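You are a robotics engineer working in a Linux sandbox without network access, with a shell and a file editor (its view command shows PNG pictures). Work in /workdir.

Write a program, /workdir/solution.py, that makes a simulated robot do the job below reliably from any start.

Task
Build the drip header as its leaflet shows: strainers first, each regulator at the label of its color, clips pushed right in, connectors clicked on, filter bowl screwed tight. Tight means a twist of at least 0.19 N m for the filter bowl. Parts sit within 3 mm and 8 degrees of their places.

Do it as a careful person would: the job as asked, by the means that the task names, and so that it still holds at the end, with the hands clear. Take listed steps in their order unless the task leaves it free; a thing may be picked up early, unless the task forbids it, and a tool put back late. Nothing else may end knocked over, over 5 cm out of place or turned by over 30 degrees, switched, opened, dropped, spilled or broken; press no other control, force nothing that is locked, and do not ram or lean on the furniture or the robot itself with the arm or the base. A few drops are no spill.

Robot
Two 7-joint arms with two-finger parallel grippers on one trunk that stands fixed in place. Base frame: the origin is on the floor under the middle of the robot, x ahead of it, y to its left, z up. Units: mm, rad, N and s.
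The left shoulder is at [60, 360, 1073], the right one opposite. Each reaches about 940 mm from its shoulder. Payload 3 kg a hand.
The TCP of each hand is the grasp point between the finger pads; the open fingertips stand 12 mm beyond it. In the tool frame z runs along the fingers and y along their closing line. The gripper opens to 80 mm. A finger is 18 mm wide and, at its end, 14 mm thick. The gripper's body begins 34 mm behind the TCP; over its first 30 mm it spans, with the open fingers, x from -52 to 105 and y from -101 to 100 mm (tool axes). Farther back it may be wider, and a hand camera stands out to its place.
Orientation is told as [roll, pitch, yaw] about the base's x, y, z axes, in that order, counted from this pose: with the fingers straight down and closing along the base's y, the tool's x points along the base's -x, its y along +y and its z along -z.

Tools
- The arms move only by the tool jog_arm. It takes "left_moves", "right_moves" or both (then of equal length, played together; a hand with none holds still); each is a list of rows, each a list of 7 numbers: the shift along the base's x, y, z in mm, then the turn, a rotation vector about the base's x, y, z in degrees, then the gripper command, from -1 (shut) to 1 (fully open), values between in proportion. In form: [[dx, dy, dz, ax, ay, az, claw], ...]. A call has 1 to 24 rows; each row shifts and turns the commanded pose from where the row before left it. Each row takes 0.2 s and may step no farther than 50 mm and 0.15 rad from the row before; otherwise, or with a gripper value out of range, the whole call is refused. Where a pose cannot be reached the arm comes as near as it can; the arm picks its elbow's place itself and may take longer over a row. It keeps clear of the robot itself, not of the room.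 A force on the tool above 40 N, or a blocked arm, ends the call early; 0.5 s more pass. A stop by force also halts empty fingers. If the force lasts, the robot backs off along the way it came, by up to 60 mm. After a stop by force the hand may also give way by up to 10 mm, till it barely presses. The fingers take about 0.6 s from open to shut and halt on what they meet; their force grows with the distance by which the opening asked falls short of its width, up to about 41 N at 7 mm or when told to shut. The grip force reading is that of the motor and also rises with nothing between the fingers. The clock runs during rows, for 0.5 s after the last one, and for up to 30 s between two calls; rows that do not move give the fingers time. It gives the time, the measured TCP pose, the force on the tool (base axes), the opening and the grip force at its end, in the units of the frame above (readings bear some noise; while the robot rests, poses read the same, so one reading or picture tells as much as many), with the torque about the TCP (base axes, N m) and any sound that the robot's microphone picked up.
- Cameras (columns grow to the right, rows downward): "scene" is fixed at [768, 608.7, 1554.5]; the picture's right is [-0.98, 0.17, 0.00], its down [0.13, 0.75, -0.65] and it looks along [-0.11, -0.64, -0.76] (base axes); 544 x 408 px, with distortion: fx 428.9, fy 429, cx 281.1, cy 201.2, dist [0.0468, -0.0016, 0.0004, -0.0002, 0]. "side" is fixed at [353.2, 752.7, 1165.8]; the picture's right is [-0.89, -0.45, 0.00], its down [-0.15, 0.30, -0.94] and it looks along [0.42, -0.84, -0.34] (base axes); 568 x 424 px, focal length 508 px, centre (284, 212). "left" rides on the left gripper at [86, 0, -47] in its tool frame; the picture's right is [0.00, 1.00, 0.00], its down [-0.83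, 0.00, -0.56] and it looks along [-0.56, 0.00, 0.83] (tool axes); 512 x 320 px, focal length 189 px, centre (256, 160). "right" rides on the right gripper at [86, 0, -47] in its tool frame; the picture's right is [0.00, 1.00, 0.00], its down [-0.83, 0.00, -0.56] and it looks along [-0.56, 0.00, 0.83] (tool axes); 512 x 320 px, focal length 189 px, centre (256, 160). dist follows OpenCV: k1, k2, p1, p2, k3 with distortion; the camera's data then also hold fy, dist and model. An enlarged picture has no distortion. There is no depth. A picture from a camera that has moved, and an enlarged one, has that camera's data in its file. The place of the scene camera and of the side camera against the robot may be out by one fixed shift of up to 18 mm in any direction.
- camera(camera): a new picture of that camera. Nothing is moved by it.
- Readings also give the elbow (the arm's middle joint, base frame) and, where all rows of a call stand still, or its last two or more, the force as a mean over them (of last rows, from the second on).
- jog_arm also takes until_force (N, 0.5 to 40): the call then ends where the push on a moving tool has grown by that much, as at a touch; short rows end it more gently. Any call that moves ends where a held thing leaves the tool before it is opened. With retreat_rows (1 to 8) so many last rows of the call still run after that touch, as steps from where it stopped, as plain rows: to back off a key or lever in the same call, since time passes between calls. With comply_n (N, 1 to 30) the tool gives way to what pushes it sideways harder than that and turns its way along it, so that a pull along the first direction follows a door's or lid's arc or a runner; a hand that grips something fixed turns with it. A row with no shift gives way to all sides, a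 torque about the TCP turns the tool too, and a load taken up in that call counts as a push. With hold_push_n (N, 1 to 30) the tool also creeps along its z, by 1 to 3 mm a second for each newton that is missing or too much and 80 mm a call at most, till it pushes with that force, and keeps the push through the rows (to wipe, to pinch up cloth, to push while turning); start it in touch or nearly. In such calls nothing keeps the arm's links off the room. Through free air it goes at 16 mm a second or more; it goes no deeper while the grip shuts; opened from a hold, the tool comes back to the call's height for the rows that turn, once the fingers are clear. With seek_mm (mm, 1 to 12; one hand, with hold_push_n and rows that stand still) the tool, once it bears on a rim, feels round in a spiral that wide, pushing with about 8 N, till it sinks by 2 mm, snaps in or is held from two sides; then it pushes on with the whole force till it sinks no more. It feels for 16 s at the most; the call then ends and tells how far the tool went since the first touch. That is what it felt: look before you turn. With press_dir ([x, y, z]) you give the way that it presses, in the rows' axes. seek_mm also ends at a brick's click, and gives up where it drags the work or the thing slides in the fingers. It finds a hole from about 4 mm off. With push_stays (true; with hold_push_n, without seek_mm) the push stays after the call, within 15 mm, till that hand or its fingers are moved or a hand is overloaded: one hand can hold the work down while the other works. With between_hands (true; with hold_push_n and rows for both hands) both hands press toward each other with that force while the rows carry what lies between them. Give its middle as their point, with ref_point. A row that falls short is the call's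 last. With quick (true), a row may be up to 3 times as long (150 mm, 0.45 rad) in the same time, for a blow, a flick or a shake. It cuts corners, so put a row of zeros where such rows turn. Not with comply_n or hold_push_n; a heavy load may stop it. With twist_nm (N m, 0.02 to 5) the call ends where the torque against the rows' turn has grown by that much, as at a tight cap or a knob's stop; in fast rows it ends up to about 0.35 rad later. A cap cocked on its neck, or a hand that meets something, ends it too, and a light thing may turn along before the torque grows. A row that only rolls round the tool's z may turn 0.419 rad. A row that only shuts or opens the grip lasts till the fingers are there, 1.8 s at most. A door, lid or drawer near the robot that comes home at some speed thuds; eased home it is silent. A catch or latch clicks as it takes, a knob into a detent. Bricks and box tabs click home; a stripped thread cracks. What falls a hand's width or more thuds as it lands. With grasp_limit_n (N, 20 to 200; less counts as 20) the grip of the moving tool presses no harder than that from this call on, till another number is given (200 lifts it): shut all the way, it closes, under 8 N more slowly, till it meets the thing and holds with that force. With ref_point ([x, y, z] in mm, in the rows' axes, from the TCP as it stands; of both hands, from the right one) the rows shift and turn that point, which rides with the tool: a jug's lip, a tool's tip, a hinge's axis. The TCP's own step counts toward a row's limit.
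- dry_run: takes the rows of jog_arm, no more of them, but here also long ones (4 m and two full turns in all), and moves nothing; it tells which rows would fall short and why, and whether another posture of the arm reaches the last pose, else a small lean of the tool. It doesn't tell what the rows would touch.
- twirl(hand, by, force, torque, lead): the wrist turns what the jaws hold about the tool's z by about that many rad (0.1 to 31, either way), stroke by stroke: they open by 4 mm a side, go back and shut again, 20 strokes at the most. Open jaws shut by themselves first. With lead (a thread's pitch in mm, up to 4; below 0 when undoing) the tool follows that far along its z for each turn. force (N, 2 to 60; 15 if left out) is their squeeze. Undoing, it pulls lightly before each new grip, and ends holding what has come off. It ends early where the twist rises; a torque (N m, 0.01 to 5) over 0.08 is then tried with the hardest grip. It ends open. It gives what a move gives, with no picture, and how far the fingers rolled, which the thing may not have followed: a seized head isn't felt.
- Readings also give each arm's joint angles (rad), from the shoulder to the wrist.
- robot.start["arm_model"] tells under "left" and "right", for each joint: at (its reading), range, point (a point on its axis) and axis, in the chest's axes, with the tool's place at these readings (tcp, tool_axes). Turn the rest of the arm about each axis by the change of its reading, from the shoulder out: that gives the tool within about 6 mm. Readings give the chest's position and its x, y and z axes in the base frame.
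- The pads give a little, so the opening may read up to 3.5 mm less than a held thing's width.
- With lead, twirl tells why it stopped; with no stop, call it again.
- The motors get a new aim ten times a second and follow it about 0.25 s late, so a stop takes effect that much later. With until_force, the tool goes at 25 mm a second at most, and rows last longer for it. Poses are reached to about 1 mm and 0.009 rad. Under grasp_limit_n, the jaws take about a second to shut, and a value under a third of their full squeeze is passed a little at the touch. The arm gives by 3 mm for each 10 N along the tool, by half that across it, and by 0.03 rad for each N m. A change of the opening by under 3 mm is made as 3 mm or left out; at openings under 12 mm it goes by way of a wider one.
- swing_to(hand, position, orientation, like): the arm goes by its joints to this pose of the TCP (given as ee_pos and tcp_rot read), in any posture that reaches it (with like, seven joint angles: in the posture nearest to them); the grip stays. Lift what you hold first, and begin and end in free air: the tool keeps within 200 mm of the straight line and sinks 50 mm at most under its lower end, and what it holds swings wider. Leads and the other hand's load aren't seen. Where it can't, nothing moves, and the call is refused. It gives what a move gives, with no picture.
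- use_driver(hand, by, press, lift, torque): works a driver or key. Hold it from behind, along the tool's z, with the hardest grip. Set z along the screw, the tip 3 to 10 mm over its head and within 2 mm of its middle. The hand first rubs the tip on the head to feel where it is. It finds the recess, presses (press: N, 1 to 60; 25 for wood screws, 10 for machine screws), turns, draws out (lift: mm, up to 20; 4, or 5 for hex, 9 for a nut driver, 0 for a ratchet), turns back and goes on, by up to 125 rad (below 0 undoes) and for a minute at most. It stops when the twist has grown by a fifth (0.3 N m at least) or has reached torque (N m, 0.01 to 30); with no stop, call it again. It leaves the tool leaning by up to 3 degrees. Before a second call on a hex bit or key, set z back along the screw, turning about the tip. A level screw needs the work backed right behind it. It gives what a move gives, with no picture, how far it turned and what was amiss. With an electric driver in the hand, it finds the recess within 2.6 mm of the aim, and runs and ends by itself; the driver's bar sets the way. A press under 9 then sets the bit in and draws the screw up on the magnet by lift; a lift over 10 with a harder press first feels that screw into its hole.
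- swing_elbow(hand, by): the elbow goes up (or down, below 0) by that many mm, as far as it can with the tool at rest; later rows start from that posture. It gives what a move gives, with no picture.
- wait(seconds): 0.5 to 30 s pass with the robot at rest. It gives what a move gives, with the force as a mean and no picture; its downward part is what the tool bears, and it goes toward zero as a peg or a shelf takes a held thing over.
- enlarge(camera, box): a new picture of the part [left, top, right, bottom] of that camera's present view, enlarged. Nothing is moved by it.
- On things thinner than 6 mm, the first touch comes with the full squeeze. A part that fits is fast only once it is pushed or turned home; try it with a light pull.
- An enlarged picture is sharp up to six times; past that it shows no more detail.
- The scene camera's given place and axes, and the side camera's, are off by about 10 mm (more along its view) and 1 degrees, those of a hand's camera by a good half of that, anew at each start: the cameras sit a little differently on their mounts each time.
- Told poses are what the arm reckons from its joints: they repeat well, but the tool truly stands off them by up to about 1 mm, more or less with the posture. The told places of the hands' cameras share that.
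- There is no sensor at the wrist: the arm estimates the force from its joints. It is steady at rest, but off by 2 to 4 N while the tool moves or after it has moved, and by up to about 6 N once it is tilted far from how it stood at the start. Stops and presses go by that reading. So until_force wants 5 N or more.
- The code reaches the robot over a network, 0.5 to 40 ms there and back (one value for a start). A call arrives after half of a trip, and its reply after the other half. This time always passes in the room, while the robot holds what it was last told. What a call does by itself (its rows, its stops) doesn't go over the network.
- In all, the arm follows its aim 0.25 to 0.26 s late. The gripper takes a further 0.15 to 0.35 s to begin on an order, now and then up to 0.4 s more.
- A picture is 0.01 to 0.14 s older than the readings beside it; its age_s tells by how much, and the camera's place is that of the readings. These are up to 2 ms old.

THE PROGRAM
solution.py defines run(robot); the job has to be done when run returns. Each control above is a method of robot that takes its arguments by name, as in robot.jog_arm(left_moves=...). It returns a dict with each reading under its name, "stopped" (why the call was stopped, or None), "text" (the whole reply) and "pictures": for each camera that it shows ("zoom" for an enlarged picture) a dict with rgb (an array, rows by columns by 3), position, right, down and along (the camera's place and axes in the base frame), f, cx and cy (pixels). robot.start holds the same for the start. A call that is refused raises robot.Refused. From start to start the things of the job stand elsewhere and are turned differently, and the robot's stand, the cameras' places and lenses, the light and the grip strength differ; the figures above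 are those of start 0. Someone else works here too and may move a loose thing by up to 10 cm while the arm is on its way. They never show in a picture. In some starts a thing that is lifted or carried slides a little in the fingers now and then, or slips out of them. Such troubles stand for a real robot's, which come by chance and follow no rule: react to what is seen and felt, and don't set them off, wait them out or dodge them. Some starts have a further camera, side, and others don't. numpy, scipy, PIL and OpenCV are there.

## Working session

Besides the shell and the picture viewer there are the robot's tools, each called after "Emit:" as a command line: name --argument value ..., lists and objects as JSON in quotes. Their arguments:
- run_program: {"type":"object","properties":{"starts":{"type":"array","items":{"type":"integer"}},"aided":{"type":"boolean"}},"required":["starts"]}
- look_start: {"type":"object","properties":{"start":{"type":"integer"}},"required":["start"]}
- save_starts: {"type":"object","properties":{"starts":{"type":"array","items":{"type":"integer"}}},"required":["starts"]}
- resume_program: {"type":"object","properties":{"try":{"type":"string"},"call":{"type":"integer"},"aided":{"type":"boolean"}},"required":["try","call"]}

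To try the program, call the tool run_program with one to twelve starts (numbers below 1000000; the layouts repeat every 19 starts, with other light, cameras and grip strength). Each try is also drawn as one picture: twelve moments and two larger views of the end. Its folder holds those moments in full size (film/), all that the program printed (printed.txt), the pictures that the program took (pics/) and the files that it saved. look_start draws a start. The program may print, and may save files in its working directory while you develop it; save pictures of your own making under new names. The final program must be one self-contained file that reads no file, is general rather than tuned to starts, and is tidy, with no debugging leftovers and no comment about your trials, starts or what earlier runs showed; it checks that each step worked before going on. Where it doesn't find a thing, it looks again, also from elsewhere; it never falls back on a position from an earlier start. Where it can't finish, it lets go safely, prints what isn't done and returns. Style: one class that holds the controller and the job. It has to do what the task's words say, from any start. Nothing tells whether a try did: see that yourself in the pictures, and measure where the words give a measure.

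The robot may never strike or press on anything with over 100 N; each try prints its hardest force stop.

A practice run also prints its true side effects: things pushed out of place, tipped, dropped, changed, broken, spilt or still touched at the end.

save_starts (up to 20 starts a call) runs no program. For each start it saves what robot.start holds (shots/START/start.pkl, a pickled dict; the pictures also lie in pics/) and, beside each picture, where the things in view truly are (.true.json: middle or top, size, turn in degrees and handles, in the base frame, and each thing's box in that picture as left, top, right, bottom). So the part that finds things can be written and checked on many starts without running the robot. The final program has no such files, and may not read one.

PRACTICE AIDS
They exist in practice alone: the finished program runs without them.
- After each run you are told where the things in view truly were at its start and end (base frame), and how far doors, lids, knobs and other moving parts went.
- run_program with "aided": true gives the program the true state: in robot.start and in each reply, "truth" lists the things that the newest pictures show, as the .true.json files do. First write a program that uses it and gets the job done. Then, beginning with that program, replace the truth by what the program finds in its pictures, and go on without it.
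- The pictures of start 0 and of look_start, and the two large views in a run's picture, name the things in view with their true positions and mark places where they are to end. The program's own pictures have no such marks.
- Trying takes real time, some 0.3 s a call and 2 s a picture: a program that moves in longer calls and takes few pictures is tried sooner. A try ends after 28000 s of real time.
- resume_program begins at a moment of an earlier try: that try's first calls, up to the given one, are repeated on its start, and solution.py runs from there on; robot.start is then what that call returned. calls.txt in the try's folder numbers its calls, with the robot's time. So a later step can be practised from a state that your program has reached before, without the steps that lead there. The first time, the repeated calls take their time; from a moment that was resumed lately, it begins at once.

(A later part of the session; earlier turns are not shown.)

```bash
cd /workdir && cat src/p1_geometry.py src/p2_shapes.py src/p3_things.py
```

```text
"""Builds the drip header: strainers, regulators, clips, connectors, filter screen, bowl.

Lengths are in mm. A pose is a 4 x 4 matrix in the base frame. The z axis of a round part
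runs from its foot to its top; the x axis of a clip runs from its handle to its tips.
"""
from itertools import combinations, permutations, product
from types import SimpleNamespace as Record

import cv2
import numpy as np
from scipy.spatial import ConvexHull
from scipy.spatial.transform import Rotation


def require(condition, trouble):
    if not condition:
        raise RuntimeError(trouble)


# ---------------------------------------------------------------- poses

def rotated(vector):
    """The pose, or poses, of a turn about the origin by a rotation vector."""
    vector = np.array(vector, float)
    pose = np.zeros(vector.shape[:-1] + (4, 4))
    pose[..., :3, :3] = Rotation.from_rotvec(vector).as_matrix()
    pose[..., 3, 3] = 1
    return pose


def turned(axis, degrees):
    return rotated(np.multiply.outer(np.radians(degrees), np.eye(3)["xyz".index(axis)]))


def shifted(x=0.0, y=0.0, z=0.0):
    shift = np.stack(np.broadcast_arrays(x, y, z), -1)
    pose = np.tile(np.eye(4), shift.shape[:-1] + (1, 1))
    pose[..., :3, 3] = shift
    return pose


def inverted(pose):
    return np.linalg.inv(pose)


def placed(pose, points):
    """Points of a thing's own frame in the frame that its pose, or poses, are told in."""
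    return points @ np.swapaxes(pose[..., :3, :3], -1, -2) + pose[..., None, :3, 3]


def difference(start, end):
    """The shift and the rotation vector that lead from one pose to another."""
    turn = end[..., :3, :3] @ np.swapaxes(start[..., :3, :3], -1, -2)
    return end[..., :3, 3] - start[..., :3, 3], Rotation.from_matrix(turn).as_rotvec()


def nudged(pose, twist, pivot):
    """The pose after a shift (twist[:3]) and a turn (twist[3:]) about a pivot."""
    motion = rotated(twist[..., 3:])
    motion[..., :3, 3] = twist[..., :3] + pivot - motion[..., :3, :3] @ pivot
    return motion @ pose


def apart(start, end):
    """The distance in mm and the angle in degrees between two poses."""
    shift, turn = difference(start, end)
    return np.linalg.norm(shift), np.degrees(np.linalg.norm(turn))


def leaning(azimuth, tilt, side=1):
    """Fingers that lean from straight down toward an azimuth; side 1 has the camera ahead."""
    return turned("z", azimuth) @ turned("y", -tilt) @ np.diag([side, -side, -1.0, 1.0])


def unit(vectors):
    return vectors / (np.linalg.norm(vectors, axis=-1, keepdims=True) + 1e-9)


# ---------------------------------------------------------------- arms

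EASY_POSTURE = np.array([0, 0.4, 0, 1.6, 0, 1.3, -0.8])
POSTURE_SPREAD = np.array([1.2, 0.7, 0.3, 0.8, 1.2, 1.2, 2.8])
POSTURE_WEIGHT = np.array([0, 0, 0.6, 0, 0.3, 0, 0])


def arm_model(start, hand):
    """An arm's joint axes, with a table of postures from which to solve for a pose."""
    told, chest = start["arm_model"][hand], np.eye(4)
    chest[:3, :3], chest[:3, 3] = np.transpose(start["chest axes"]), start["chest position"]
    tool = shifted(*told["tcp"])
    tool[:3, :3] = Rotation.from_matrix(np.transpose(told["tool_axes"])).as_matrix()
    arm = Record(zero=np.array(told["at"]), limits=np.transpose(told["range"]), tool=chest @ tool,
                 points=placed(chest, np.array(told["point"])),
                 axes=unit(np.array(told["axis"])) @ chest[:3, :3].T)
    arm.postures = EASY_POSTURE + POSTURE_SPREAD * np.random.default_rng(0).uniform(-1, 1, (6000, 7))
    arm.keys = pose_keys(forward(arm, arm.postures)[0])
    arm.handicaps = np.float32(0.5 * (arm.keys ** 2).sum(1) + 0.06 * arm.postures[:, 4] ** 2)
    return arm


def pose_keys(poses):
    wrist = poses[:, :3, 3] - 200 * poses[:, :3, 2]
    return np.hstack([wrist / 400, poses[:, :3, 0], poses[:, :3, 2]]).astype(np.float32)


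def forward(arm, postures):
    """For each posture: the tool's pose, a point on each joint's axis and that axis."""
    link, points, axes = np.tile(np.eye(4), (len(postures), 1, 1)), [], []
    for point, axis, angle in zip(arm.points, arm.axes, (postures - arm.zero).T):
        points.append(link[:, :3, :3] @ point + link[:, :3, 3])
        axes.append(link[:, :3, :3] @ axis)
        joint = rotated(np.outer(angle, axis))
        joint[:, :3, 3] = point - joint[:, :3, :3] @ point
        link = link @ joint
    return link @ arm.tool, np.stack(points, 1), np.stack(axes, 1)


def inverse(arm, poses):
    """Postures for the tool's poses, and the strain of each: infinite where out of reach."""
    nearness = pose_keys(poses) @ arm.keys.T - arm.handicaps
    postures = arm.postures[nearness.argmax(1)]
    low, high = arm.limits[0] + 0.1, arm.limits[1] - 0.1
    low[3] = 0.62
    for step in range(40):
        tool, points, axes = forward(arm, postures)
        shift, turn = difference(tool, poses)
        error = np.hstack([shift / 300, turn])
        size = np.linalg.norm(error, axis=1, keepdims=True)
        slopes = np.concatenate([np.cross(axes, tool[:, None, :3, 3] - points) / 300, axes], 2)
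        crowding = np.maximum(low + 0.35 - postures, 0) - np.maximum(postures - high + 0.35, 0)
        pull = (POSTURE_WEIGHT * (EASY_POSTURE - postures) + crowding) * (0.5 if step < 28 else 0)
        wanted = error / np.maximum(1, size / 0.4) - (pull[:, None] @ slopes)[:, 0]
        normal = np.swapaxes(slopes, 1, 2) @ slopes + 1e-3 * np.eye(6)
        change = pull + (slopes @ np.linalg.solve(normal, wanted[..., None]))[..., 0]
        postures = np.clip(postures + np.clip(change, -0.4, 0.4), low, high)
    strain = (POSTURE_WEIGHT * (postures - EASY_POSTURE) ** 2 + 40 * crowding ** 2).sum(1)
    return postures, np.where(size[:, 0] < 2e-3, strain, np.inf)


def strains(arm, poses):
    """The strain of each pose, solved for only where the wrist is within reach."""
    result = np.full(len(poses), np.inf)
    near = np.linalg.norm(poses[:, :3, 3] - 200 * poses[:, :3, 2] - arm.points[1], axis=1) < 806
    if near.any():
        result[near] = inverse(arm, poses[near])[1]
    return result


# ---------------------------------------------------------------- shapes

FACETS = 16


def solid(corners, colour):
    """A convex piece: its corners, bounding planes, faces and sharp edges."""
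    corners = np.array(corners, float)
    hull = ConvexHull(corners)
    planes = np.unique(hull.equations.round(4), axis=0)
    edges = [corners[np.delete(hull.simplices[face], corner)]
             for (face, corner), other in np.ndenumerate(hull.neighbors)
             if face < other and hull.equations[face, :3] @ hull.equations[other, :3] < 0.85]
    return Record(corners=corners, planes=planes, colour=colour, edges=edges, barrel=None,
                  faces=corners[hull.simplices], normals=hull.equations[:, :3])


def block(xs, ys, zs, colour):
    return solid(list(product(xs, ys, zs)), colour)


def ring(radius, z, count):
    angles = np.arange(count) * 2 * np.pi / count
    return np.c_[radius * np.cos(angles), radius * np.sin(angles), np.full(count, z)]


def lathed(*sections, frame=np.eye(4)):
    """Round pieces about a frame's z axis, from rows of z0, z1, r0, r1 and colour."""
    pieces = []
    for z0, z1, r0, r1, colour in sections:
        piece = solid(placed(frame, np.r_[ring(r0, z0, FACETS), ring(r1, z1, FACETS)]), colour)
        piece.edges, piece.barrel = [], (frame, z0, z1, r0, r1)
        pieces.append(piece)
    return pieces


def stroke(start, end, spacing):
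    """Points along a line, each followed by the line's direction."""
    count = max(1, round(np.linalg.norm(end - start) / spacing))
    points = start + np.outer((np.arange(count) + 0.5) / count, end - start)
    return np.c_[points, np.tile(unit(end - start), (count, 1))]


def shape(pieces, spacing):
    """A union of pieces, with samples of its skin and of the edges that show from any side."""
    planes = np.tile([0, 0, 0, -1.0], (len(pieces), max(len(p.planes) for p in pieces), 1))
    skin, colours, edges = [], [], []
    for index, piece in enumerate(pieces):
        planes[index, :len(piece.planes)] = piece.planes
        sides = piece.faces[:, 1:] - piece.faces[:, :1]
        areas = np.cumsum(np.linalg.norm(np.cross(sides[:, 0], sides[:, 1]), axis=1) / 2)
        face = np.searchsorted(areas, np.arange(spacing ** 2 / 2, areas[-1], spacing ** 2))
        shares = np.outer(np.arange(1, len(face) + 1), [0.7549, 0.5698]) % 1
        shares = np.where(shares.sum(1, keepdims=True) > 1, 1 - shares, shares)
        points = piece.faces[face, 0] + np.einsum("ni,nij->nj", shares, sides[face])
        skin.append(np.c_[points, piece.normals[face]])
        colours += [piece.colour] * len(face)
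        edges += [stroke(start, end, 0.7 * spacing) for start, end in piece.edges]
        if piece.barrel:
            frame, z0, z1, r0, r1 = piece.barrel
            for radius, z in ((r0, z0), (r1, z1)):
                rim = placed(frame, ring(radius, z, 24))
                edges.append(np.c_[rim, unit(np.roll(rim, 1, 0) - np.roll(rim, -1, 0))])
    skin, edges = np.vstack(skin), np.vstack(edges)
    probes = skin[:, :3] + 0.05 * skin[:, 3:]
    bare = ((planes[..., :3] @ probes.T + planes[..., 3:]).max(1) > 0).all(0)
    edges = edges[np.unique(edges[:, :3].round(1), axis=0, return_index=True)[1]]
    return Record(pieces=pieces, planes=planes, spacing=spacing, edges=edges,
                  points=skin[bare, :3], normals=skin[bare, 3:], colours=np.array(colours)[bare],
                  corners=np.vstack([piece.corners for piece in pieces]),
                  round=all(piece.barrel for piece in pieces))


def hull_points(body):
    return np.r_[body.points, body.edges[:, :3], body.corners]


def slab(*levels):
    """A piece of the hand, from rows of z and the extents in x and y there."""
    return solid([(x, y, z) for z, xs, ys in levels for x in xs for y in ys], "white")


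TOLD_MOUNT = shifted(86, 0, -47) @ turned("y", -34.14) @ turned("z", 90)
FINGER = shape([slab((12, (-9, 9), (0, 14)), (-10, (-9, 9), (0, 15))),
                slab((-10, (-9, 9), (0, 17)), (-22, (-11, 11), (0, 27)), (-36, (-11, 11), (0, 27)))], 3.5)
PALM = shape([slab((-34, (-20, 20), (-102, 102)), (-100, (-32, 32), (-102, 102)))], 8)
WRIST = shape([slab((-45, (-53, -20), (-17, 17)), (-82, (-53, -20), (-17, 17))),
               slab((-42, (75, 110), (-15, 15)), (-76, (75, 110), (-15, 15))),
               slab((-58, (80, 100), (-8, 8)), (-125, (10, 40), (-8, 8))),
               *lathed((-300, -100, 66, 52, "white"))], 12)


def hand_points(opening, fingers_only=False):
    finger = hull_points(FINGER) + (0, opening / 2, 0)
    return np.vstack([finger, finger * (1, -1, 1), *map(hull_points, () if fingers_only else (PALM, WRIST))])


# ---------------------------------------------------------------- the things on the bench

SOCKETS = (0.0, -65.0, -130.0, -195.0)
FILTER = 90.0
LABEL_COLOURS = ("green", "red", "yellow", "blue")


def header_shape(labels):
    """The header, about the foot of the first socket's axis; the labels lie toward -x."""
    pieces = [block((-59.6, 50), (-243.5, 155), (0, 17.4), "board"),
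              *lathed((-233, -219, 14.1, 14.1, "dark"), (-219, 133, 12.2, 12.2, "dark"),
                      (133, 155.2, 13.1, 13.1, "yellow"), frame=shifted(z=33) @ turned("x", -90)),
              *lathed((19, 52, 26.8, 26.8, "dark"), (52, 68.3, 20.5, 19.6, "dark"),
                      (68.3, 83.2, 9.3, 8, "dark"), frame=shifted(y=FILTER))]
    for y, label in zip(SOCKETS, labels):
        pieces += [block((-58.5, -35), (y - 28, y + 28), (18.36, 18.4), label),
                   *lathed((30, 87.1, 16.9, 16.9, "dark"), (87.1, 87.14, 11.6, 11.6, "dark"), frame=shifted(y=y))]
    return shape(pieces, 8)


def label_points(y):
    return np.array(list(product(range(-55, -38, 4), y + np.arange(-24, 25, 4), [18.4])))


def rack_shape():
    holes = [lathed((16, 16.04, 10.8, 10.8, "wood"), frame=shifted(x, y))[0] for x in (-32, 32) for y in (-32, 32)]
    return shape([block((-50, 50), (-60, 60), (0, 4), "wood"), block((-51, 51), (-51, 51), (4, 16), "wood"),
                  *holes], 8)


def regulator_shape(colour):
    return shape(lathed((0, 10.6, 9.4, 10, colour), (10.6, 17.6, 7, 7, colour), (17.6, 23.8, 9.5, 9.5, colour),
                        (23.8, 27.5, 15, 15, colour), (27.5, 55.7, 13, 13, colour),
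                        (55.7, 71, 7.3, 7.5, "dark"), (71, 74, 7.5, 6.2, "dark")), 4.5)


def clip_shape():
    fork = [solid([(x, side * y, z) for x, y in ((4.5, 7.4), (4.5, 12.4), (23.5, 7.4), (23.5, 12.4),
                                                 (28.5, 9), (28.5, 10.9)) for z in (0, 3.5)], "white")
            for side in (-1, 1)] + [block((-7.5, 4.5), (-12.4, 12.4), (0, 3.5), "white")]
    for piece in fork:
        piece.edges = [edge for edge in piece.edges if edge[:, 2].min() > 0]
    return shape([block((-28.2, -5.2), (-5.8, 5.8), (0.8, 17.4), "white"), *fork], 3)


def across(z, width, cost, offset=0.0):
    """A spot where the fingers close across a round part, with the TCP offset toward the hand."""
    return shifted(-offset, 0, z), width, cost, GRIP_TILTS


def endwise(length):
    """The spots where the fingers close on the two ends of a round part."""
    return [(shifted(z=length / 2) @ turned("x", 90) @ shifted(x, 0, 4.5), length, 5 + abs(x) / 3, [0])
            for x in (0, -5, 5)]


def clip_spots():
    """The spots where the fingers close on a clip's handle and, if it has tumbled, on its whole length."""
    return [(shifted(-22, 0, 16.8), 11.6, 0, GRIP_TILTS), (shifted(-12, 0, 18.5), 11.6, 4, GRIP_TILTS),
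            *[(shifted(-16.7, 0, 19) @ turned("z", yaw), 23, 5, GRIP_TILTS) for yaw in (-90, 90)],
            *[(shifted(0.2, 0, 7) @ inverted(rest) @ shifted(0, 4, 6.7) @ turned("z", 90), 56.7, 6, (-40, -20, 20, 40))
              for rest in TUMBLED]]


def grips_at(body, spots):
    """The grips in which only the pads touch a part; those cost more that have the camera see it end on."""
    grips = []
    for frame, width, cost, tilts in spots:
        for tilt, side in product(tilts, (1, -1)):
            pose = frame @ leaning(0, tilt, side)
            x, y, z = placed(inverted(pose), hull_points(body)).T
            on_palm = (z < -31) & (np.abs(x) < 24)
            on_fingers = (np.abs(x) < 9.5) & (np.abs(z) < 12.5) & (np.abs(y) > width / 2 + 0.5)
            end_on = body.round * max(abs(unit((pose @ TOLD_MOUNT)[:3, 3] - frame[:3, 3])[2]) - 0.9, 0)
            awkward = 30 * end_on + 0.5 * (side < 0) + (min(tilt, 65) / 40 - 1) ** 2
            if not (on_palm | on_fingers).any():
                grips += [Record(pose=pose, width=width, opening=min(width + gap, 80), cost=cost + awkward + extra)
                          for gap, extra in ((14, 0), (7, 3))]
    return grips


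def kind_of_part(body, rests, spots, seat, way, clear, entered, short=0, push=0):
    """What the job knows of a kind of part.

    rests: the ways in which it can lie on the bench.
    spots: where to hold it, as a frame for the TCP, the width there, a cost, and the hand's tilts.
    seat: its x and z against its socket or the filter; way: the direction in which it goes in.
    In mm before the seat it is still free (clear), past the rim (entered) and let go (short).
    push: the force that drives it home.
    """
    return Record(body=body, rests=rests, grips=grips_at(body, spots), seat=seat, way=way, clear=clear,
                  entered=entered, short=short, push=push)


STANDING, LYING, UPENDED = np.eye(4), turned("y", 90), turned("x", 180)
TUMBLED = [turned("x", 115), turned("x", -115), UPENDED]
DOWN, AHEAD = np.array([0, 0, -1.0]), np.array([1.0, 0, 0])
GRIP_TILTS = (-40, -20, 0, 20, 35, 45, 55, 65, 90, 115, 135)
RACK = rack_shape()
KINDS = {
    **{colour + " regulator": kind_of_part(
        regulator_shape(colour), [STANDING, LYING],
        [across(46, 26, 0, 3.5), across(72, 15, 3), across(26, 30, 4, 3), *endwise(74)],
        seat=(0, 63), way=DOWN, clear=52, entered=19, push=16) for colour in LABEL_COLOURS},
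    "connector": kind_of_part(
        shape(lathed((0, 20.1, 13.45, 13.45, "yellow"), (20.1, 24.7, 12.6, 12.6, "yellow"),
                     (24.7, 26.2, 12.6, 11.1, "yellow"), (26.2, 32, 5.3, 4.4, "yellow"),
                     (32, 38, 5.7, 4.4, "yellow"), (38, 44, 5.7, 4.3, "yellow")), 4), [STANDING, LYING],
        [across(17, 26.9, 0, 3.5), across(8, 26.9, 2, 3.5), *endwise(44)],
        seat=(0, 119), way=DOWN, clear=32, entered=16.5, push=26),
    "screen": kind_of_part(
        shape(lathed((0, 8, 15, 15, "dark"), (8, 52, 14.2, 14.2, "mesh"),
                     (52, 60, 15, 15, "dark"), (60, 60.04, 10.1, 10.1, "dark")), 4.5), [STANDING, LYING],
        [across(45, 29.5, 0, 2), across(25, 29.5, 3, 2), *endwise(60)],
        seat=(0, 68), way=DOWN, clear=28, entered=10, push=10),
    "bowl": kind_of_part(
        shape(lathed((0, 20, 25.7, 25.8, "mesh"), (20, 82.8, 24, 23.8, "pane"),
                     (82.8, 85.5, 23.8, 21.3, "glass")), 7), [STANDING, LYING, UPENDED],
        [across(68, 48, 0), across(40, 48, 2), across(15, 51.5, 4)],
        seat=(0, 63), way=DOWN, clear=78, entered=3.5),
    "clip": kind_of_part(
        clip_shape(), [STANDING, *TUMBLED, turned("y", -90)], clip_spots(),
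        seat=(-12, 77.2), way=AHEAD, clear=42, entered=24, push=22),
    "strainer": kind_of_part(
        shape(lathed((0, 16.3, 9.85, 9.85, "mesh"), (16.3, 17.6, 7.9, 7.9, "white"),
                     (17.6, 54.5, 3.4, 3.4, "white"), (54.5, 58.2, 3.4, 1.6, "white")), 3), [STANDING, LYING],
        [across(55, 6.8, 0), across(55, 6.8, 2, 7), across(36, 6.8, 3, 9), across(9, 19.7, 4, 7)],
        seat=(0, 44), way=DOWN, clear=55, entered=10, short=6),
}
FINGERTIPS = Record(body=Record(round=True), grips=[
    Record(pose=leaning(0, tilt, side) @ shifted(9 * side, y, -13), width=gap, opening=gap, cost=(tilt + gap) / 30)
    for tilt in (10, 25, 35, 45, 55) for side in (1, -1) for gap, y in ((0, 0), (80, -47), (80, 47))])


def thing(name, pose):
    return Record(name=name, kind=KINDS[name], body=KINDS[name].body, pose=pose)


def shortfall(kind, pose, seat):
    """How far a part still has to go along its way to a seat."""
    return (seat - pose)[:3, 3] @ seat[:3, :3] @ kind.way
```

```bash
cd /workdir && cat src/p4_vision.py src/p5_room.py src/p8_dev.py
```

```text
# ---------------------------------------------------------------- pictures

FILM = np.array([512, 320])

# Brightness, red over green and green over blue (logarithms, against the bench top): means, spreads.
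COLOURS = {
    "bench": (-0.10, 0.00, 0.00, 0.17, 0.016, 0.016),
    "glass": (-0.12, 0.04, 0.06, 0.17, 0.03, 0.02),
    "white": (0.20, 0.13, 0.10, 0.20, 0.03, 0.025),
    "dark": (-1.00, 0.13, 0.07, 0.38, 0.045, 0.035),
    "mesh": (-0.62, 0.04, 0.01, 0.15, 0.028, 0.02),
    "board": (-0.45, 0.44, 0.35, 0.28, 0.06, 0.09),
    "wood": (-0.20, 0.34, 0.37, 0.30, 0.04, 0.06),
    "yellow": (-0.52, 0.33, 0.95, 0.38, 0.06, 0.26),
    "red": (-0.65, 1.00, 0.13, 0.30, 0.20, 0.06),
    "green": (-0.70, -0.38, 0.50, 0.35, 0.22, 0.13),
    "blue": (-0.50, -0.15, -0.36, 0.28, 0.14, 0.11),
}
BLENDS = {**{colour: [colour] for colour in COLOURS}, "label": LABEL_COLOURS,
          "mesh": ["mesh", "dark"], "pane": ["glass", "mesh", "dark"]}
CHANNELS = list(BLENDS)


def colour_features(rgb):
    logs = np.log(cv2.GaussianBlur(rgb.astype(np.float32), (0, 0), 0.8) + 12)
    return logs @ np.float32([[1 / 3, 1, 0], [1 / 3, -1, 1], [1 / 3, 0, -1]])


def bench_tint(views):
    """The commonest bluish colour of a camera's pictures of the bench."""
    tints = np.vstack([colour_features(view.rgb)[::4, ::4, 1:].reshape(-1, 2) for view in views])
    counts, *bins = np.histogram2d(*tints.T, bins=40, range=[(-0.4, 0.0), (-0.35, 0.05)])
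    peak = np.unravel_index(cv2.GaussianBlur(counts, (0, 0), 1).argmax(), counts.shape)
    rough = np.array([edges[index] for edges, index in zip(bins, peak)])
    return np.median(tints[np.abs(tints - rough).max(1) < 0.04], axis=0)


def colour_evidence(view):
    """For each pixel and channel, from -1 (another colour) to 1 (that colour)."""
    features = colour_features(view.rgb)
    features[..., 1:] -= view.camera.tint
    bench = np.abs(features[..., 1:]).max(2) < 0.03
    features[..., 0] -= np.percentile(features[bench, 0], 60) if bench.mean() > 0.03 else np.log(160)
    fits = {colour: -4 * np.log1p((((features - np.float32(model[:3])) / np.float32(model[3:])) ** 2).sum(2) / 5)
            - np.float32(np.log(model[3:]).sum()) for colour, model in COLOURS.items()}
    evidence = []
    for blend in BLENDS.values():
        rival = np.max([fit - 2 * (colour != "bench") for colour, fit in fits.items() if colour not in blend], 0)
        evidence.append(np.tanh((np.max([fits[colour] for colour in blend], 0) - np.maximum(rival, -1)) / 2))
    return np.dstack(evidence) * view.open[..., None]


def eye(view):
    return view.tool @ view.camera.mount


def project(view, points):
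    """Pixel places of points, their depths, and which of them lie in the picture."""
    return on_film(view, placed(inverted(eye(view)), points))


def on_film(view, points):
    depths = np.maximum(points[..., 2], 1)
    pixels = points[..., :2] * (view.f / depths)[..., None] + np.float32(view.centre)
    columns, rows = pixels[..., 0], pixels[..., 1]
    return pixels, depths, (depths > 20) & (columns > 1) & (rows > 1) & (columns < FILM[0] - 1) & (rows < FILM[1] - 1)


def sampled(image, pixels, inside, *channel):
    """The image's values at pixel places; 0 outside."""
    pixels = (pixels * inside[..., None]).astype(int)
    return image[(pixels[..., 1], pixels[..., 0], *channel)] * inside


def silhouette(view, pieces, pose, margin):
    """The pixels that the pieces cover, widened by a margin in mm."""
    mask = np.zeros(view.rgb.shape[:2], np.uint8)
    for piece in pieces:
        pixels, depths, _ = project(view, placed(pose, piece.corners))
        if depths.min() > 5:
            fill(mask, pixels, margin * view.f / depths.mean(), 1)
    return mask > 0


def fill(image, corners, margin, value):
    """Paints the hull of the corners, widened by a margin."""
    hull = cv2.convexHull(np.round((corners - 0.5) * 16).astype(np.int32))
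    cv2.fillConvexPoly(image, hull, value, shift=4)
    if margin >= 0.75:
        cv2.polylines(image, [hull], True, value, round(2 * margin), shift=4)


def explain(view, known):
    """Takes a known thing's pixels out of the evidence for others."""
    for colour in sorted({piece.colour for piece in known.body.pieces}):
        mask = silhouette(view, [piece for piece in known.body.pieces if piece.colour == colour], known.pose, 2)
        view.evidence[mask & (view.evidence[..., CHANNELS.index(colour)] > -0.6), 1:] = -0.25


def support(body, poses, views, others=None):
    """For each pose: the seen area of a thing, and that area counted by how its colours match.

    Given the other things, there is only one pose, and what they hide of it is left out.
    """
    channels = np.array([CHANNELS.index(colour) for colour in body.colours])
    skin, normals = np.float32(body.points), np.float32(body.normals)
    seen, matched = np.zeros(len(poses)), np.zeros(len(poses))
    for view in views:
        local = np.float32(inverted(eye(view)) @ poses)
        near = np.flatnonzero(on_film(view, placed(local, skin[::len(skin) // 8]))[2].any(1))
        for some in np.array_split(near, len(near) // 500 + 1):
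            pixels, _, inside = on_film(view, placed(local[some], skin))
            if others is not None:
                inside &= shown(body.points, body, poses[0], view, others)
            sights = unit(np.einsum("nij,ni->nj", local[some, :3, :3], -local[some, :3, 3]) - skin.mean(0))
            facing = np.maximum(sights @ normals.T, 0) * inside * body.spacing ** 2
            seen[some] += facing.sum(1)
            matched[some] += (facing * sampled(view.evidence, pixels, inside, channels)).sum(1)
    return seen, matched


def middle(body, pose):
    return placed(pose, (body.corners.min(0) + body.corners.max(0))[None] / 2)[..., 0, :]


def climb(body, poses, views, spread, rounds):
    """Random search from the poses for the best colour match; spread's rows are the free twists."""
    rng = np.random.default_rng(0)
    for step in range(rounds + 1):
        best = poses[np.argsort(-support(body, poses, views)[1])[:5]]
        twists = rng.normal(size=(70, len(spread))) @ spread * 0.7 ** step
        poses = np.r_[best, nudged(np.resize(best, (70, 4, 4)), twists, middle(body, best[0]))]
    return best[0]


def hidden(points, viewpoint, body, pose):
    """Which of the points a body hides from a viewpoint."""
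    local = placed(inverted(pose), np.r_[points, [viewpoint]])
    heights = body.planes[..., :3] @ local.T + body.planes[..., 3:] + 0.3
    starts, rises = heights[..., :-1], heights[..., -1:] - heights[..., :-1]
    crossing = -starts / np.where(np.abs(rises) < 1e-9, 1e-9, rises)
    enter = np.where(rises <= -1e-9, crossing, 0).max(1, initial=0)
    leave = np.where(rises > -1e-9, crossing, 1).min(1, initial=1)
    return (enter < leave).any(0)


def shown(points, body, pose, view, others):
    """Which of a thing's own points a view shows."""
    points = placed(pose, points)
    visible = project(view, points)[2]
    for other in [Record(body=body, pose=pose), *view.own_hand, *others]:
        visible[visible] = ~hidden(points[visible], eye(view)[:3, 3], other.body, other.pose)
    return visible


def outline(body, pose, view, others):
    """The points of a thing's edges that a view shows, and their directions, in its own frame."""
    viewpoint, edges = eye(view)[:3, 3], [body.edges]
    for frame, z0, z1, r0, r1 in (piece.barrel for piece in body.pieces if piece.barrel):
        x, y, _ = placed(inverted(pose @ frame), viewpoint[None])[0]
        if z1 - z0 > 3 and np.hypot(x, y) > 1.5 * r0:
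            for angle in np.arctan2(y, x) + np.array([-1, 1]) * np.arccos(r0 / np.hypot(x, y)):
                ends = np.c_[np.outer([r0, r1], [np.cos(angle), np.sin(angle)]), [z0, z1]]
                edges.append(stroke(*placed(frame, ends), 0.4 * body.spacing))
    edges = np.vstack(edges)
    edges = edges[shown(edges[:, :3], body, pose, view, others)]
    return edges[:, :3], edges[:, 3:]


def edge_planes(view, points, directions, reach):
    """Seeks an edge within reach of each point: the planes through the camera and it, and its contrast."""
    pixels, depths, _ = project(view, points)
    along = unit(project(view, points + 0.1 * directions)[0] - pixels)
    across = along[:, ::-1] * (-1, 1)
    span = max(2.5, reach * view.f / np.median(depths))
    offsets = np.arange(-round(2 * span) - 2, round(2 * span) + 3) / 2
    profile = 0
    for slide in (-1.5, 0, 1.5):
        probes = (pixels + slide * along)[:, None] + offsets[:, None] * across[:, None] - 0.5
        profile += cv2.remap(view.smooth, probes.astype(np.float32), None, cv2.INTER_LINEAR,
                             borderMode=cv2.BORDER_REPLICATE)
    slopes, offsets = np.linalg.norm(profile[:, 4:] - profile[:, :-4], axis=2) / 6, offsets[2:-2]
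    peaks = (slopes[:, 1:-1] >= slopes[:, :-2]) & (slopes[:, 1:-1] > slopes[:, 2:])
    strengths = peaks * np.sqrt(slopes[:, 1:-1]) * np.exp(-(offsets[1:-1] / span) ** 2)
    best, each = strengths.argmax(1) + 1, np.arange(len(points))
    before, at, after = (slopes[each, best + step] for step in (-1, 0, 1))
    found = offsets[best] + np.clip((before - after) / (before - 2 * at + after - 1e-6), -1, 1) / 4
    rays = np.c_[(pixels + found[:, None] * across - view.centre) / view.f, np.ones(len(points))]
    return unit(np.cross(rays, np.c_[along, np.zeros(len(points))])), at * peaks.any(1)


def sight(body, pose, view, others, reach):
    """Points of a thing's edges, each with the plane (camera axes) and the weight of the edge seen near it."""
    points, directions = outline(body, pose, view, others)
    if len(points) == 0:
        return view, points, points, np.zeros(0)
    normals, contrast = edge_planes(view, placed(pose, points), directions @ pose[:3, :3].T, reach)
    return view, points, normals, np.minimum(contrast / 12, 1) * (contrast > 2.5)


def fit_edges(body, pose, views, spread, reaches, others=(), camera=None, guesses=None):
    """Moves a pose, within the twists of spread, till the thing's edges lie on those in the views.

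    Given a camera, its mount is fitted too; guesses are first poses, one for each view.
    Returns the pose and the share of its edges that were found.
    """
    amounts = np.zeros(len(spread) + 6)
    mount_spread = np.diag([8, 8, 8, 0.02, 0.02, 0.02]) * (camera is not None)
    for reach in reaches:
        sightings = [sight(body, guess, view, others, reach)
                     for view, guess in zip(views, guesses or [pose] * len(views))]
        trust = np.hstack([sighting[3] for sighting in sightings])
        for scale in reach * np.array([8, 4, 2, 1, 0.5, 0.5] if guesses else [0.6, 0.33, 0.33]):
            pivot, slopes, misses = middle(body, pose), [], []
            for view, points, normals, _ in sightings:
                world, outward = placed(pose, points), normals @ eye(view)[:3, :3].T
                local = placed(inverted(eye(view)), world)
                slopes.append(np.c_[np.c_[outward, np.cross(world - pivot, outward)] @ spread.T,
                                    -np.c_[normals, np.cross(local, normals)] @ mount_spread])
                misses.append((normals * local).sum(1))
            slopes, misses = np.vstack(slopes), np.hstack(misses)
            weights = trust / (1 + (misses / scale) ** 2) / (0.5 * reach) ** 2
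            change = -np.linalg.solve(slopes.T @ (weights[:, None] * slopes) + np.eye(len(amounts)),
                                      slopes.T @ (weights * misses) + amounts)
            amounts += change
            pose = nudged(pose, change[:-6] @ spread, pivot)
            if camera:
                camera.mount = camera.mount @ nudged(np.eye(4), change[-6:] @ mount_spread, np.zeros(3))
        guesses = None
    return pose, ((np.abs(misses) < 0.4 + 0.08 * body.spacing) & (trust > 0)).sum() / max(len(misses), 20)


def freedom(slide, spin, rise=0.0, tip=0.0):
    """Twists of a thing on the bench: mm along it, degrees about the vertical, mm up, degrees over."""
    return np.diag([slide, slide, rise, *np.radians([tip, tip, spin])])


def set_aside(view, fixtures, bench):
    """Clears the evidence of fixed things and of wide areas that are not the bench top; marks the rest as bare."""
    foreign = view.evidence[..., 0] <= 0
    for fixture in fixtures:
        explain(view, fixture)
        foreign &= ~silhouette(view, fixture.body.pieces, fixture.pose, 3)
    radius = round(36 * view.f / (eye(view)[2, 3] - bench))
    disc = cv2.getStructuringElement(cv2.MORPH_ELLIPSE, (2 * radius + 1,) * 2)
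    padded = np.pad(np.uint8(foreign), 2 * radius, constant_values=1)
    wide = cv2.dilate(cv2.morphologyEx(padded, cv2.MORPH_OPEN, disc), np.ones((5, 5)))
    wide = wide[2 * radius:-2 * radius, 2 * radius:-2 * radius] > 0
    view.evidence[wide & view.open, 1:] = -0.25
    view.bare = ~wide & view.open


def yawed(body, rest, step):
    """The poses of a thing that rests in one way on z = 0, with its middle over the origin."""
    pose = shifted(*-middle(body, rest)[:2], -placed(rest, body.corners)[:, 2].min()) @ rest
    return turned("z", np.arange(0, 360, 360 if body.round and abs(rest[2, 2]) > 0.99 else step)) @ pose


def proposals(body, rests, views, floor):
    """Poses of a thing, in each way it can rest on a floor's relief, wherever the views show one of its colours."""
    step, poses = 1.6 * body.spacing, []
    channels = [CHANNELS.index(colour) for colour in set(body.colours)]
    tinted = [view.evidence[..., channels].max(2) for view in views]
    x, y = (axis.ravel() for axis in np.meshgrid(np.arange(470, 1050, step), np.arange(-680, 680, step)))
    z = floor[tuple(np.int32(np.c_[x, y] - MAP_ORIGIN).T)]
    spots = np.unique(np.r_[np.c_[x, y, z], np.c_[x, y, np.full(len(x), floor.min())]], axis=0)
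    for rest in rests:
        ways = yawed(body, rest, 20)
        points = spots + middle(body, ways[0])
        votes = sum(sampled(image, *project(view, points)[::2]) for view, image in zip(views, tinted))
        poses += [shifted(*spots[votes > 0.5].T) @ way for way in ways]
    return np.concatenate(poses)


def appraised(body, pose, views, spread, reaches, others):
    """A thing fitted near a pose, with the shares of its colours and edges that the views bear out."""
    pose, edges = fit_edges(body, pose, views, spread, reaches, others)
    seen, matched = np.ravel(support(body, pose[None], views, others))
    colours = matched / (seen + 0.05 * len(body.points) * body.spacing ** 2)
    return Record(body=body, pose=pose, weight=matched * edges, colours=colours, edges=edges,
                  merit=edges + colours / 2)


def settle(body, poses, views, others, loose):
    """The best fit of a thing near the given poses: flat on the bench or, if it is loose, propped up."""
    starts = np.array([climb(body, pose[None], views, freedom(body.spacing, 10), 6) for pose in poses])
    fits = [appraised(body, pose, views, freedom(3, 4, 2 * loose), (3, 2, 1.5, 1), others) for pose in starts]
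    best = max(fits, key=lambda fit: fit.weight)
    if not loose:
        return best
    propped = climb(body, starts, views, freedom(5, 8, 7, 14), 9)
    propped = appraised(body, propped, views, freedom(2, 4, 2, 4), (3, 2, 1.5, 1), others)
    return propped if propped.weight > 1.2 * best.weight else best


def find(body, rests, count, views, floor, others, loose=True):
    """Up to count things of one shape, best first; the search goes on while any of them is doubtful."""
    views = [Record(**{**vars(view), "evidence": view.evidence.copy()}) for view in views]
    poses, found = proposals(body, rests, views, floor), []
    places, ways = middle(body, poses), np.c_[poses[:, 2], poses[:, 0, :3] > 0.01].round(2)
    seen, matched = support(body, poses, views)
    ranks = matched / (seen + 0.2 * len(body.points) * body.spacing ** 2)
    reach = 0.25 * np.ptp(body.corners, axis=0).max()
    for _ in range(count + 6):
        if sum(fit.merit > 0.88 for fit in found) == count or len(poses) == 0 or ranks.max() < -0.1:
            break
        distances = np.linalg.norm(places - places[ranks.argmax()], axis=1)
        near = np.flatnonzero((distances < 2 * reach) & (ranks > -1))
        near = near[np.argsort(-matched[near])]
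        firsts = near[np.sort(np.unique(ways[near], axis=0, return_index=True)[1])[:3]]
        fit = settle(body, poses[firsts], views, others, loose)
        ranks[(distances < reach) | (np.linalg.norm(places - middle(body, fit.pose), axis=1) < reach)] = -1
        if fit.merit > 0.5 and fit.colours > 0.15:
            found.append(fit)
            for view in views:
                explain(view, fit)
            near = np.flatnonzero((np.linalg.norm(places - middle(body, fit.pose), axis=1) < 5 * reach) & (ranks > -1))
            matched[near] = support(body, poses[near], views)[1]
            ranks[near] = matched[near] / (seen[near] + 0.2 * len(body.points) * body.spacing ** 2)
    return sorted(found, key=lambda fit: -fit.merit)[:count]


# ---------------------------------------------------------------- room for the hands

MAP_ORIGIN, MAP_SIZE = np.array([350, -750]), (850, 1500)


def relief(terrain, things):
    """The height of the bench and all that stands on it, in cells of a millimetre."""
    layer = np.zeros_like(terrain)
    pieces = [placed(each.pose, piece.corners) for each in things for piece in each.body.pieces]
    for corners in sorted(pieces, key=lambda corners: corners[:, 2].max()):
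        fill(layer, (corners[:, :2] - MAP_ORIGIN)[:, ::-1], 0, corners[:, 2].max())
    return np.maximum(terrain, layer)


def widened(heights, margin):
    outline = cv2.MORPH_ELLIPSE if margin < 10 else cv2.MORPH_RECT
    return cv2.dilate(heights, cv2.getStructuringElement(outline, (2 * margin + 1,) * 2))


def overlap(heights, poses, points):
    """For each pose: how deep the deepest of the points lies in a relief."""
    frames = np.float32(shifted(*-MAP_ORIGIN) @ poses)[:, :3]
    x, y, z = np.einsum("nij,jp->inp", frames, np.float32(np.c_[points, np.ones(len(points))].T), optimize=True)
    cells = x.astype(np.int32) * MAP_SIZE[1] + y.astype(np.int32)
    return (heights.take(cells, mode="clip") - z).max(-1)


def chart(views, bench):
    """Where the views show bare bench, and a terrain that rises steeply over whatever stands behind that."""
    x, y = np.meshgrid(*(np.arange(0, size, 5) + start for size, start in zip(MAP_SIZE, MAP_ORIGIN)), indexing="ij")
    points = np.stack([x, y, np.full(x.shape, bench)], -1)
    votes = sum(sampled(view.bare, *project(view, points)[::2]) for view in views)
    bare = cv2.morphologyEx(np.uint8(votes > 0), cv2.MORPH_CLOSE, np.ones((3, 3))) > 0
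    depths = np.cumsum(np.cumsum(~bare & (np.cumsum(bare, 0) > 20), 0) > 0, 0)
    rises = cv2.dilate(np.float32(np.minimum(10 * depths + 20 * (depths > 0), 290)), np.ones((1, 13)))
    return tuple(np.kron(cells, np.ones((5, 5))).astype(np.float32) for cells in (bare, bench + rises))


def spins(body, poses):
    """For each pose, the poses that a part cannot be told from; the first has a level y axis."""
    if not body.round:
        return poses[:, None]
    level = np.degrees(np.arctan2(poses[:, 2, 1], poses[:, 2, 0])) * (np.abs(poses[:, 2, 2]) < 0.995)
    return poses[:, None] @ turned("z", (level[:, None] + np.arange(0, 360, 10)).ravel()).reshape(-1, 36, 4, 4)


def crowding(reliefs, tools, grip):
    """The cost of the hand's nearness to things, from reliefs of growing margin; infinite in the first."""
    points, shut = hand_points(grip.opening), hand_points(grip.width, fingers_only=True)
    costs = np.where(overlap(reliefs[0], tools, np.r_[shut, points[::29]]) < -0.8, 0, np.inf)
    touching = np.flatnonzero(costs == 0)
    for heights, cost in zip(reliefs[::-1], (1, 4, np.inf)):
        touching = touching[overlap(heights, tools[touching], points) > -0.8]
        costs[touching] = cost
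    return costs


def cheapest(holds, count):
    """Which grips are among the cheapest of those that will do."""
    costs = holds[0].min((0, 1))
    return np.isfinite(costs) & (costs <= np.sort(costs)[count - 1])


def levelled(part, tool):
    """The tool's pose, turned about a lying round part's axis till the fingers are level."""
    axis = part.pose[:3, 2]
    if not part.body.round or abs(axis @ tool[:3, 1]) > 0.5 or abs(axis[2]) > 0.8:
        return tool
    return nudged(tool, np.r_[0, 0, 0, -axis * tool[2, 1] / np.cross(axis, tool[:3, 1])[2]], part.pose[:3, 3])


import pickle, time
DUMP = True


def log(*words):
    np.set_printoptions(precision=2, suppress=True, linewidth=250)
    text = " ".join(str(round(float(w), 2) if isinstance(w, (float, np.floating)) else w) for w in words)
    with open("log.txt", "a") as f:
        f.write(text + "\n")


def dump(tag, name, pose, views, others, count=[0]):
    if DUMP:
        count[0] += 1
        pickle.dump(dict(tag=tag, name=name, pose=pose, others=[(getattr(o, "name", name), o.pose) for o in others],
                         views=[dict(hand=v.hand, tool=v.tool, mount=v.camera.mount, tint=v.camera.tint, f=v.f, centre=v.centre,
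                                     png=cv2.imencode(".jpg", v.rgb, [1, 97, cv2.IMWRITE_JPEG_SAMPLING_FACTOR, cv2.IMWRITE_JPEG_SAMPLING_FACTOR_444])[1],
                                     hand_poses=[h.pose for h in v.own_hand]) for v in views]), open(f"dump{count[0]:03d}.pkl", "wb"))


def save(j):
    t = j.readings["time"]
    pickle.dump(dict(time=t, fixed=[(f.name, f.pose) for f in j.fixed], loose=[(f.name, f.pose) for f in j.loose], headers=j.headers,
                     cameras=j.cameras, arms={h: {k: v for k, v in vars(a).items() if k in ("zero", "limits", "tool", "points", "axes")} for h, a in j.arms.items()},
                     places=j.places, bare=np.uint8(j.bare[::5, ::5]), terrain=np.float32(j.terrain[::5, ::5] - j.bench).astype(np.float16),
                     unparked=j.unparked, openings=j.openings), open(f"state{int(t):04d}.pkl", "wb"))
```

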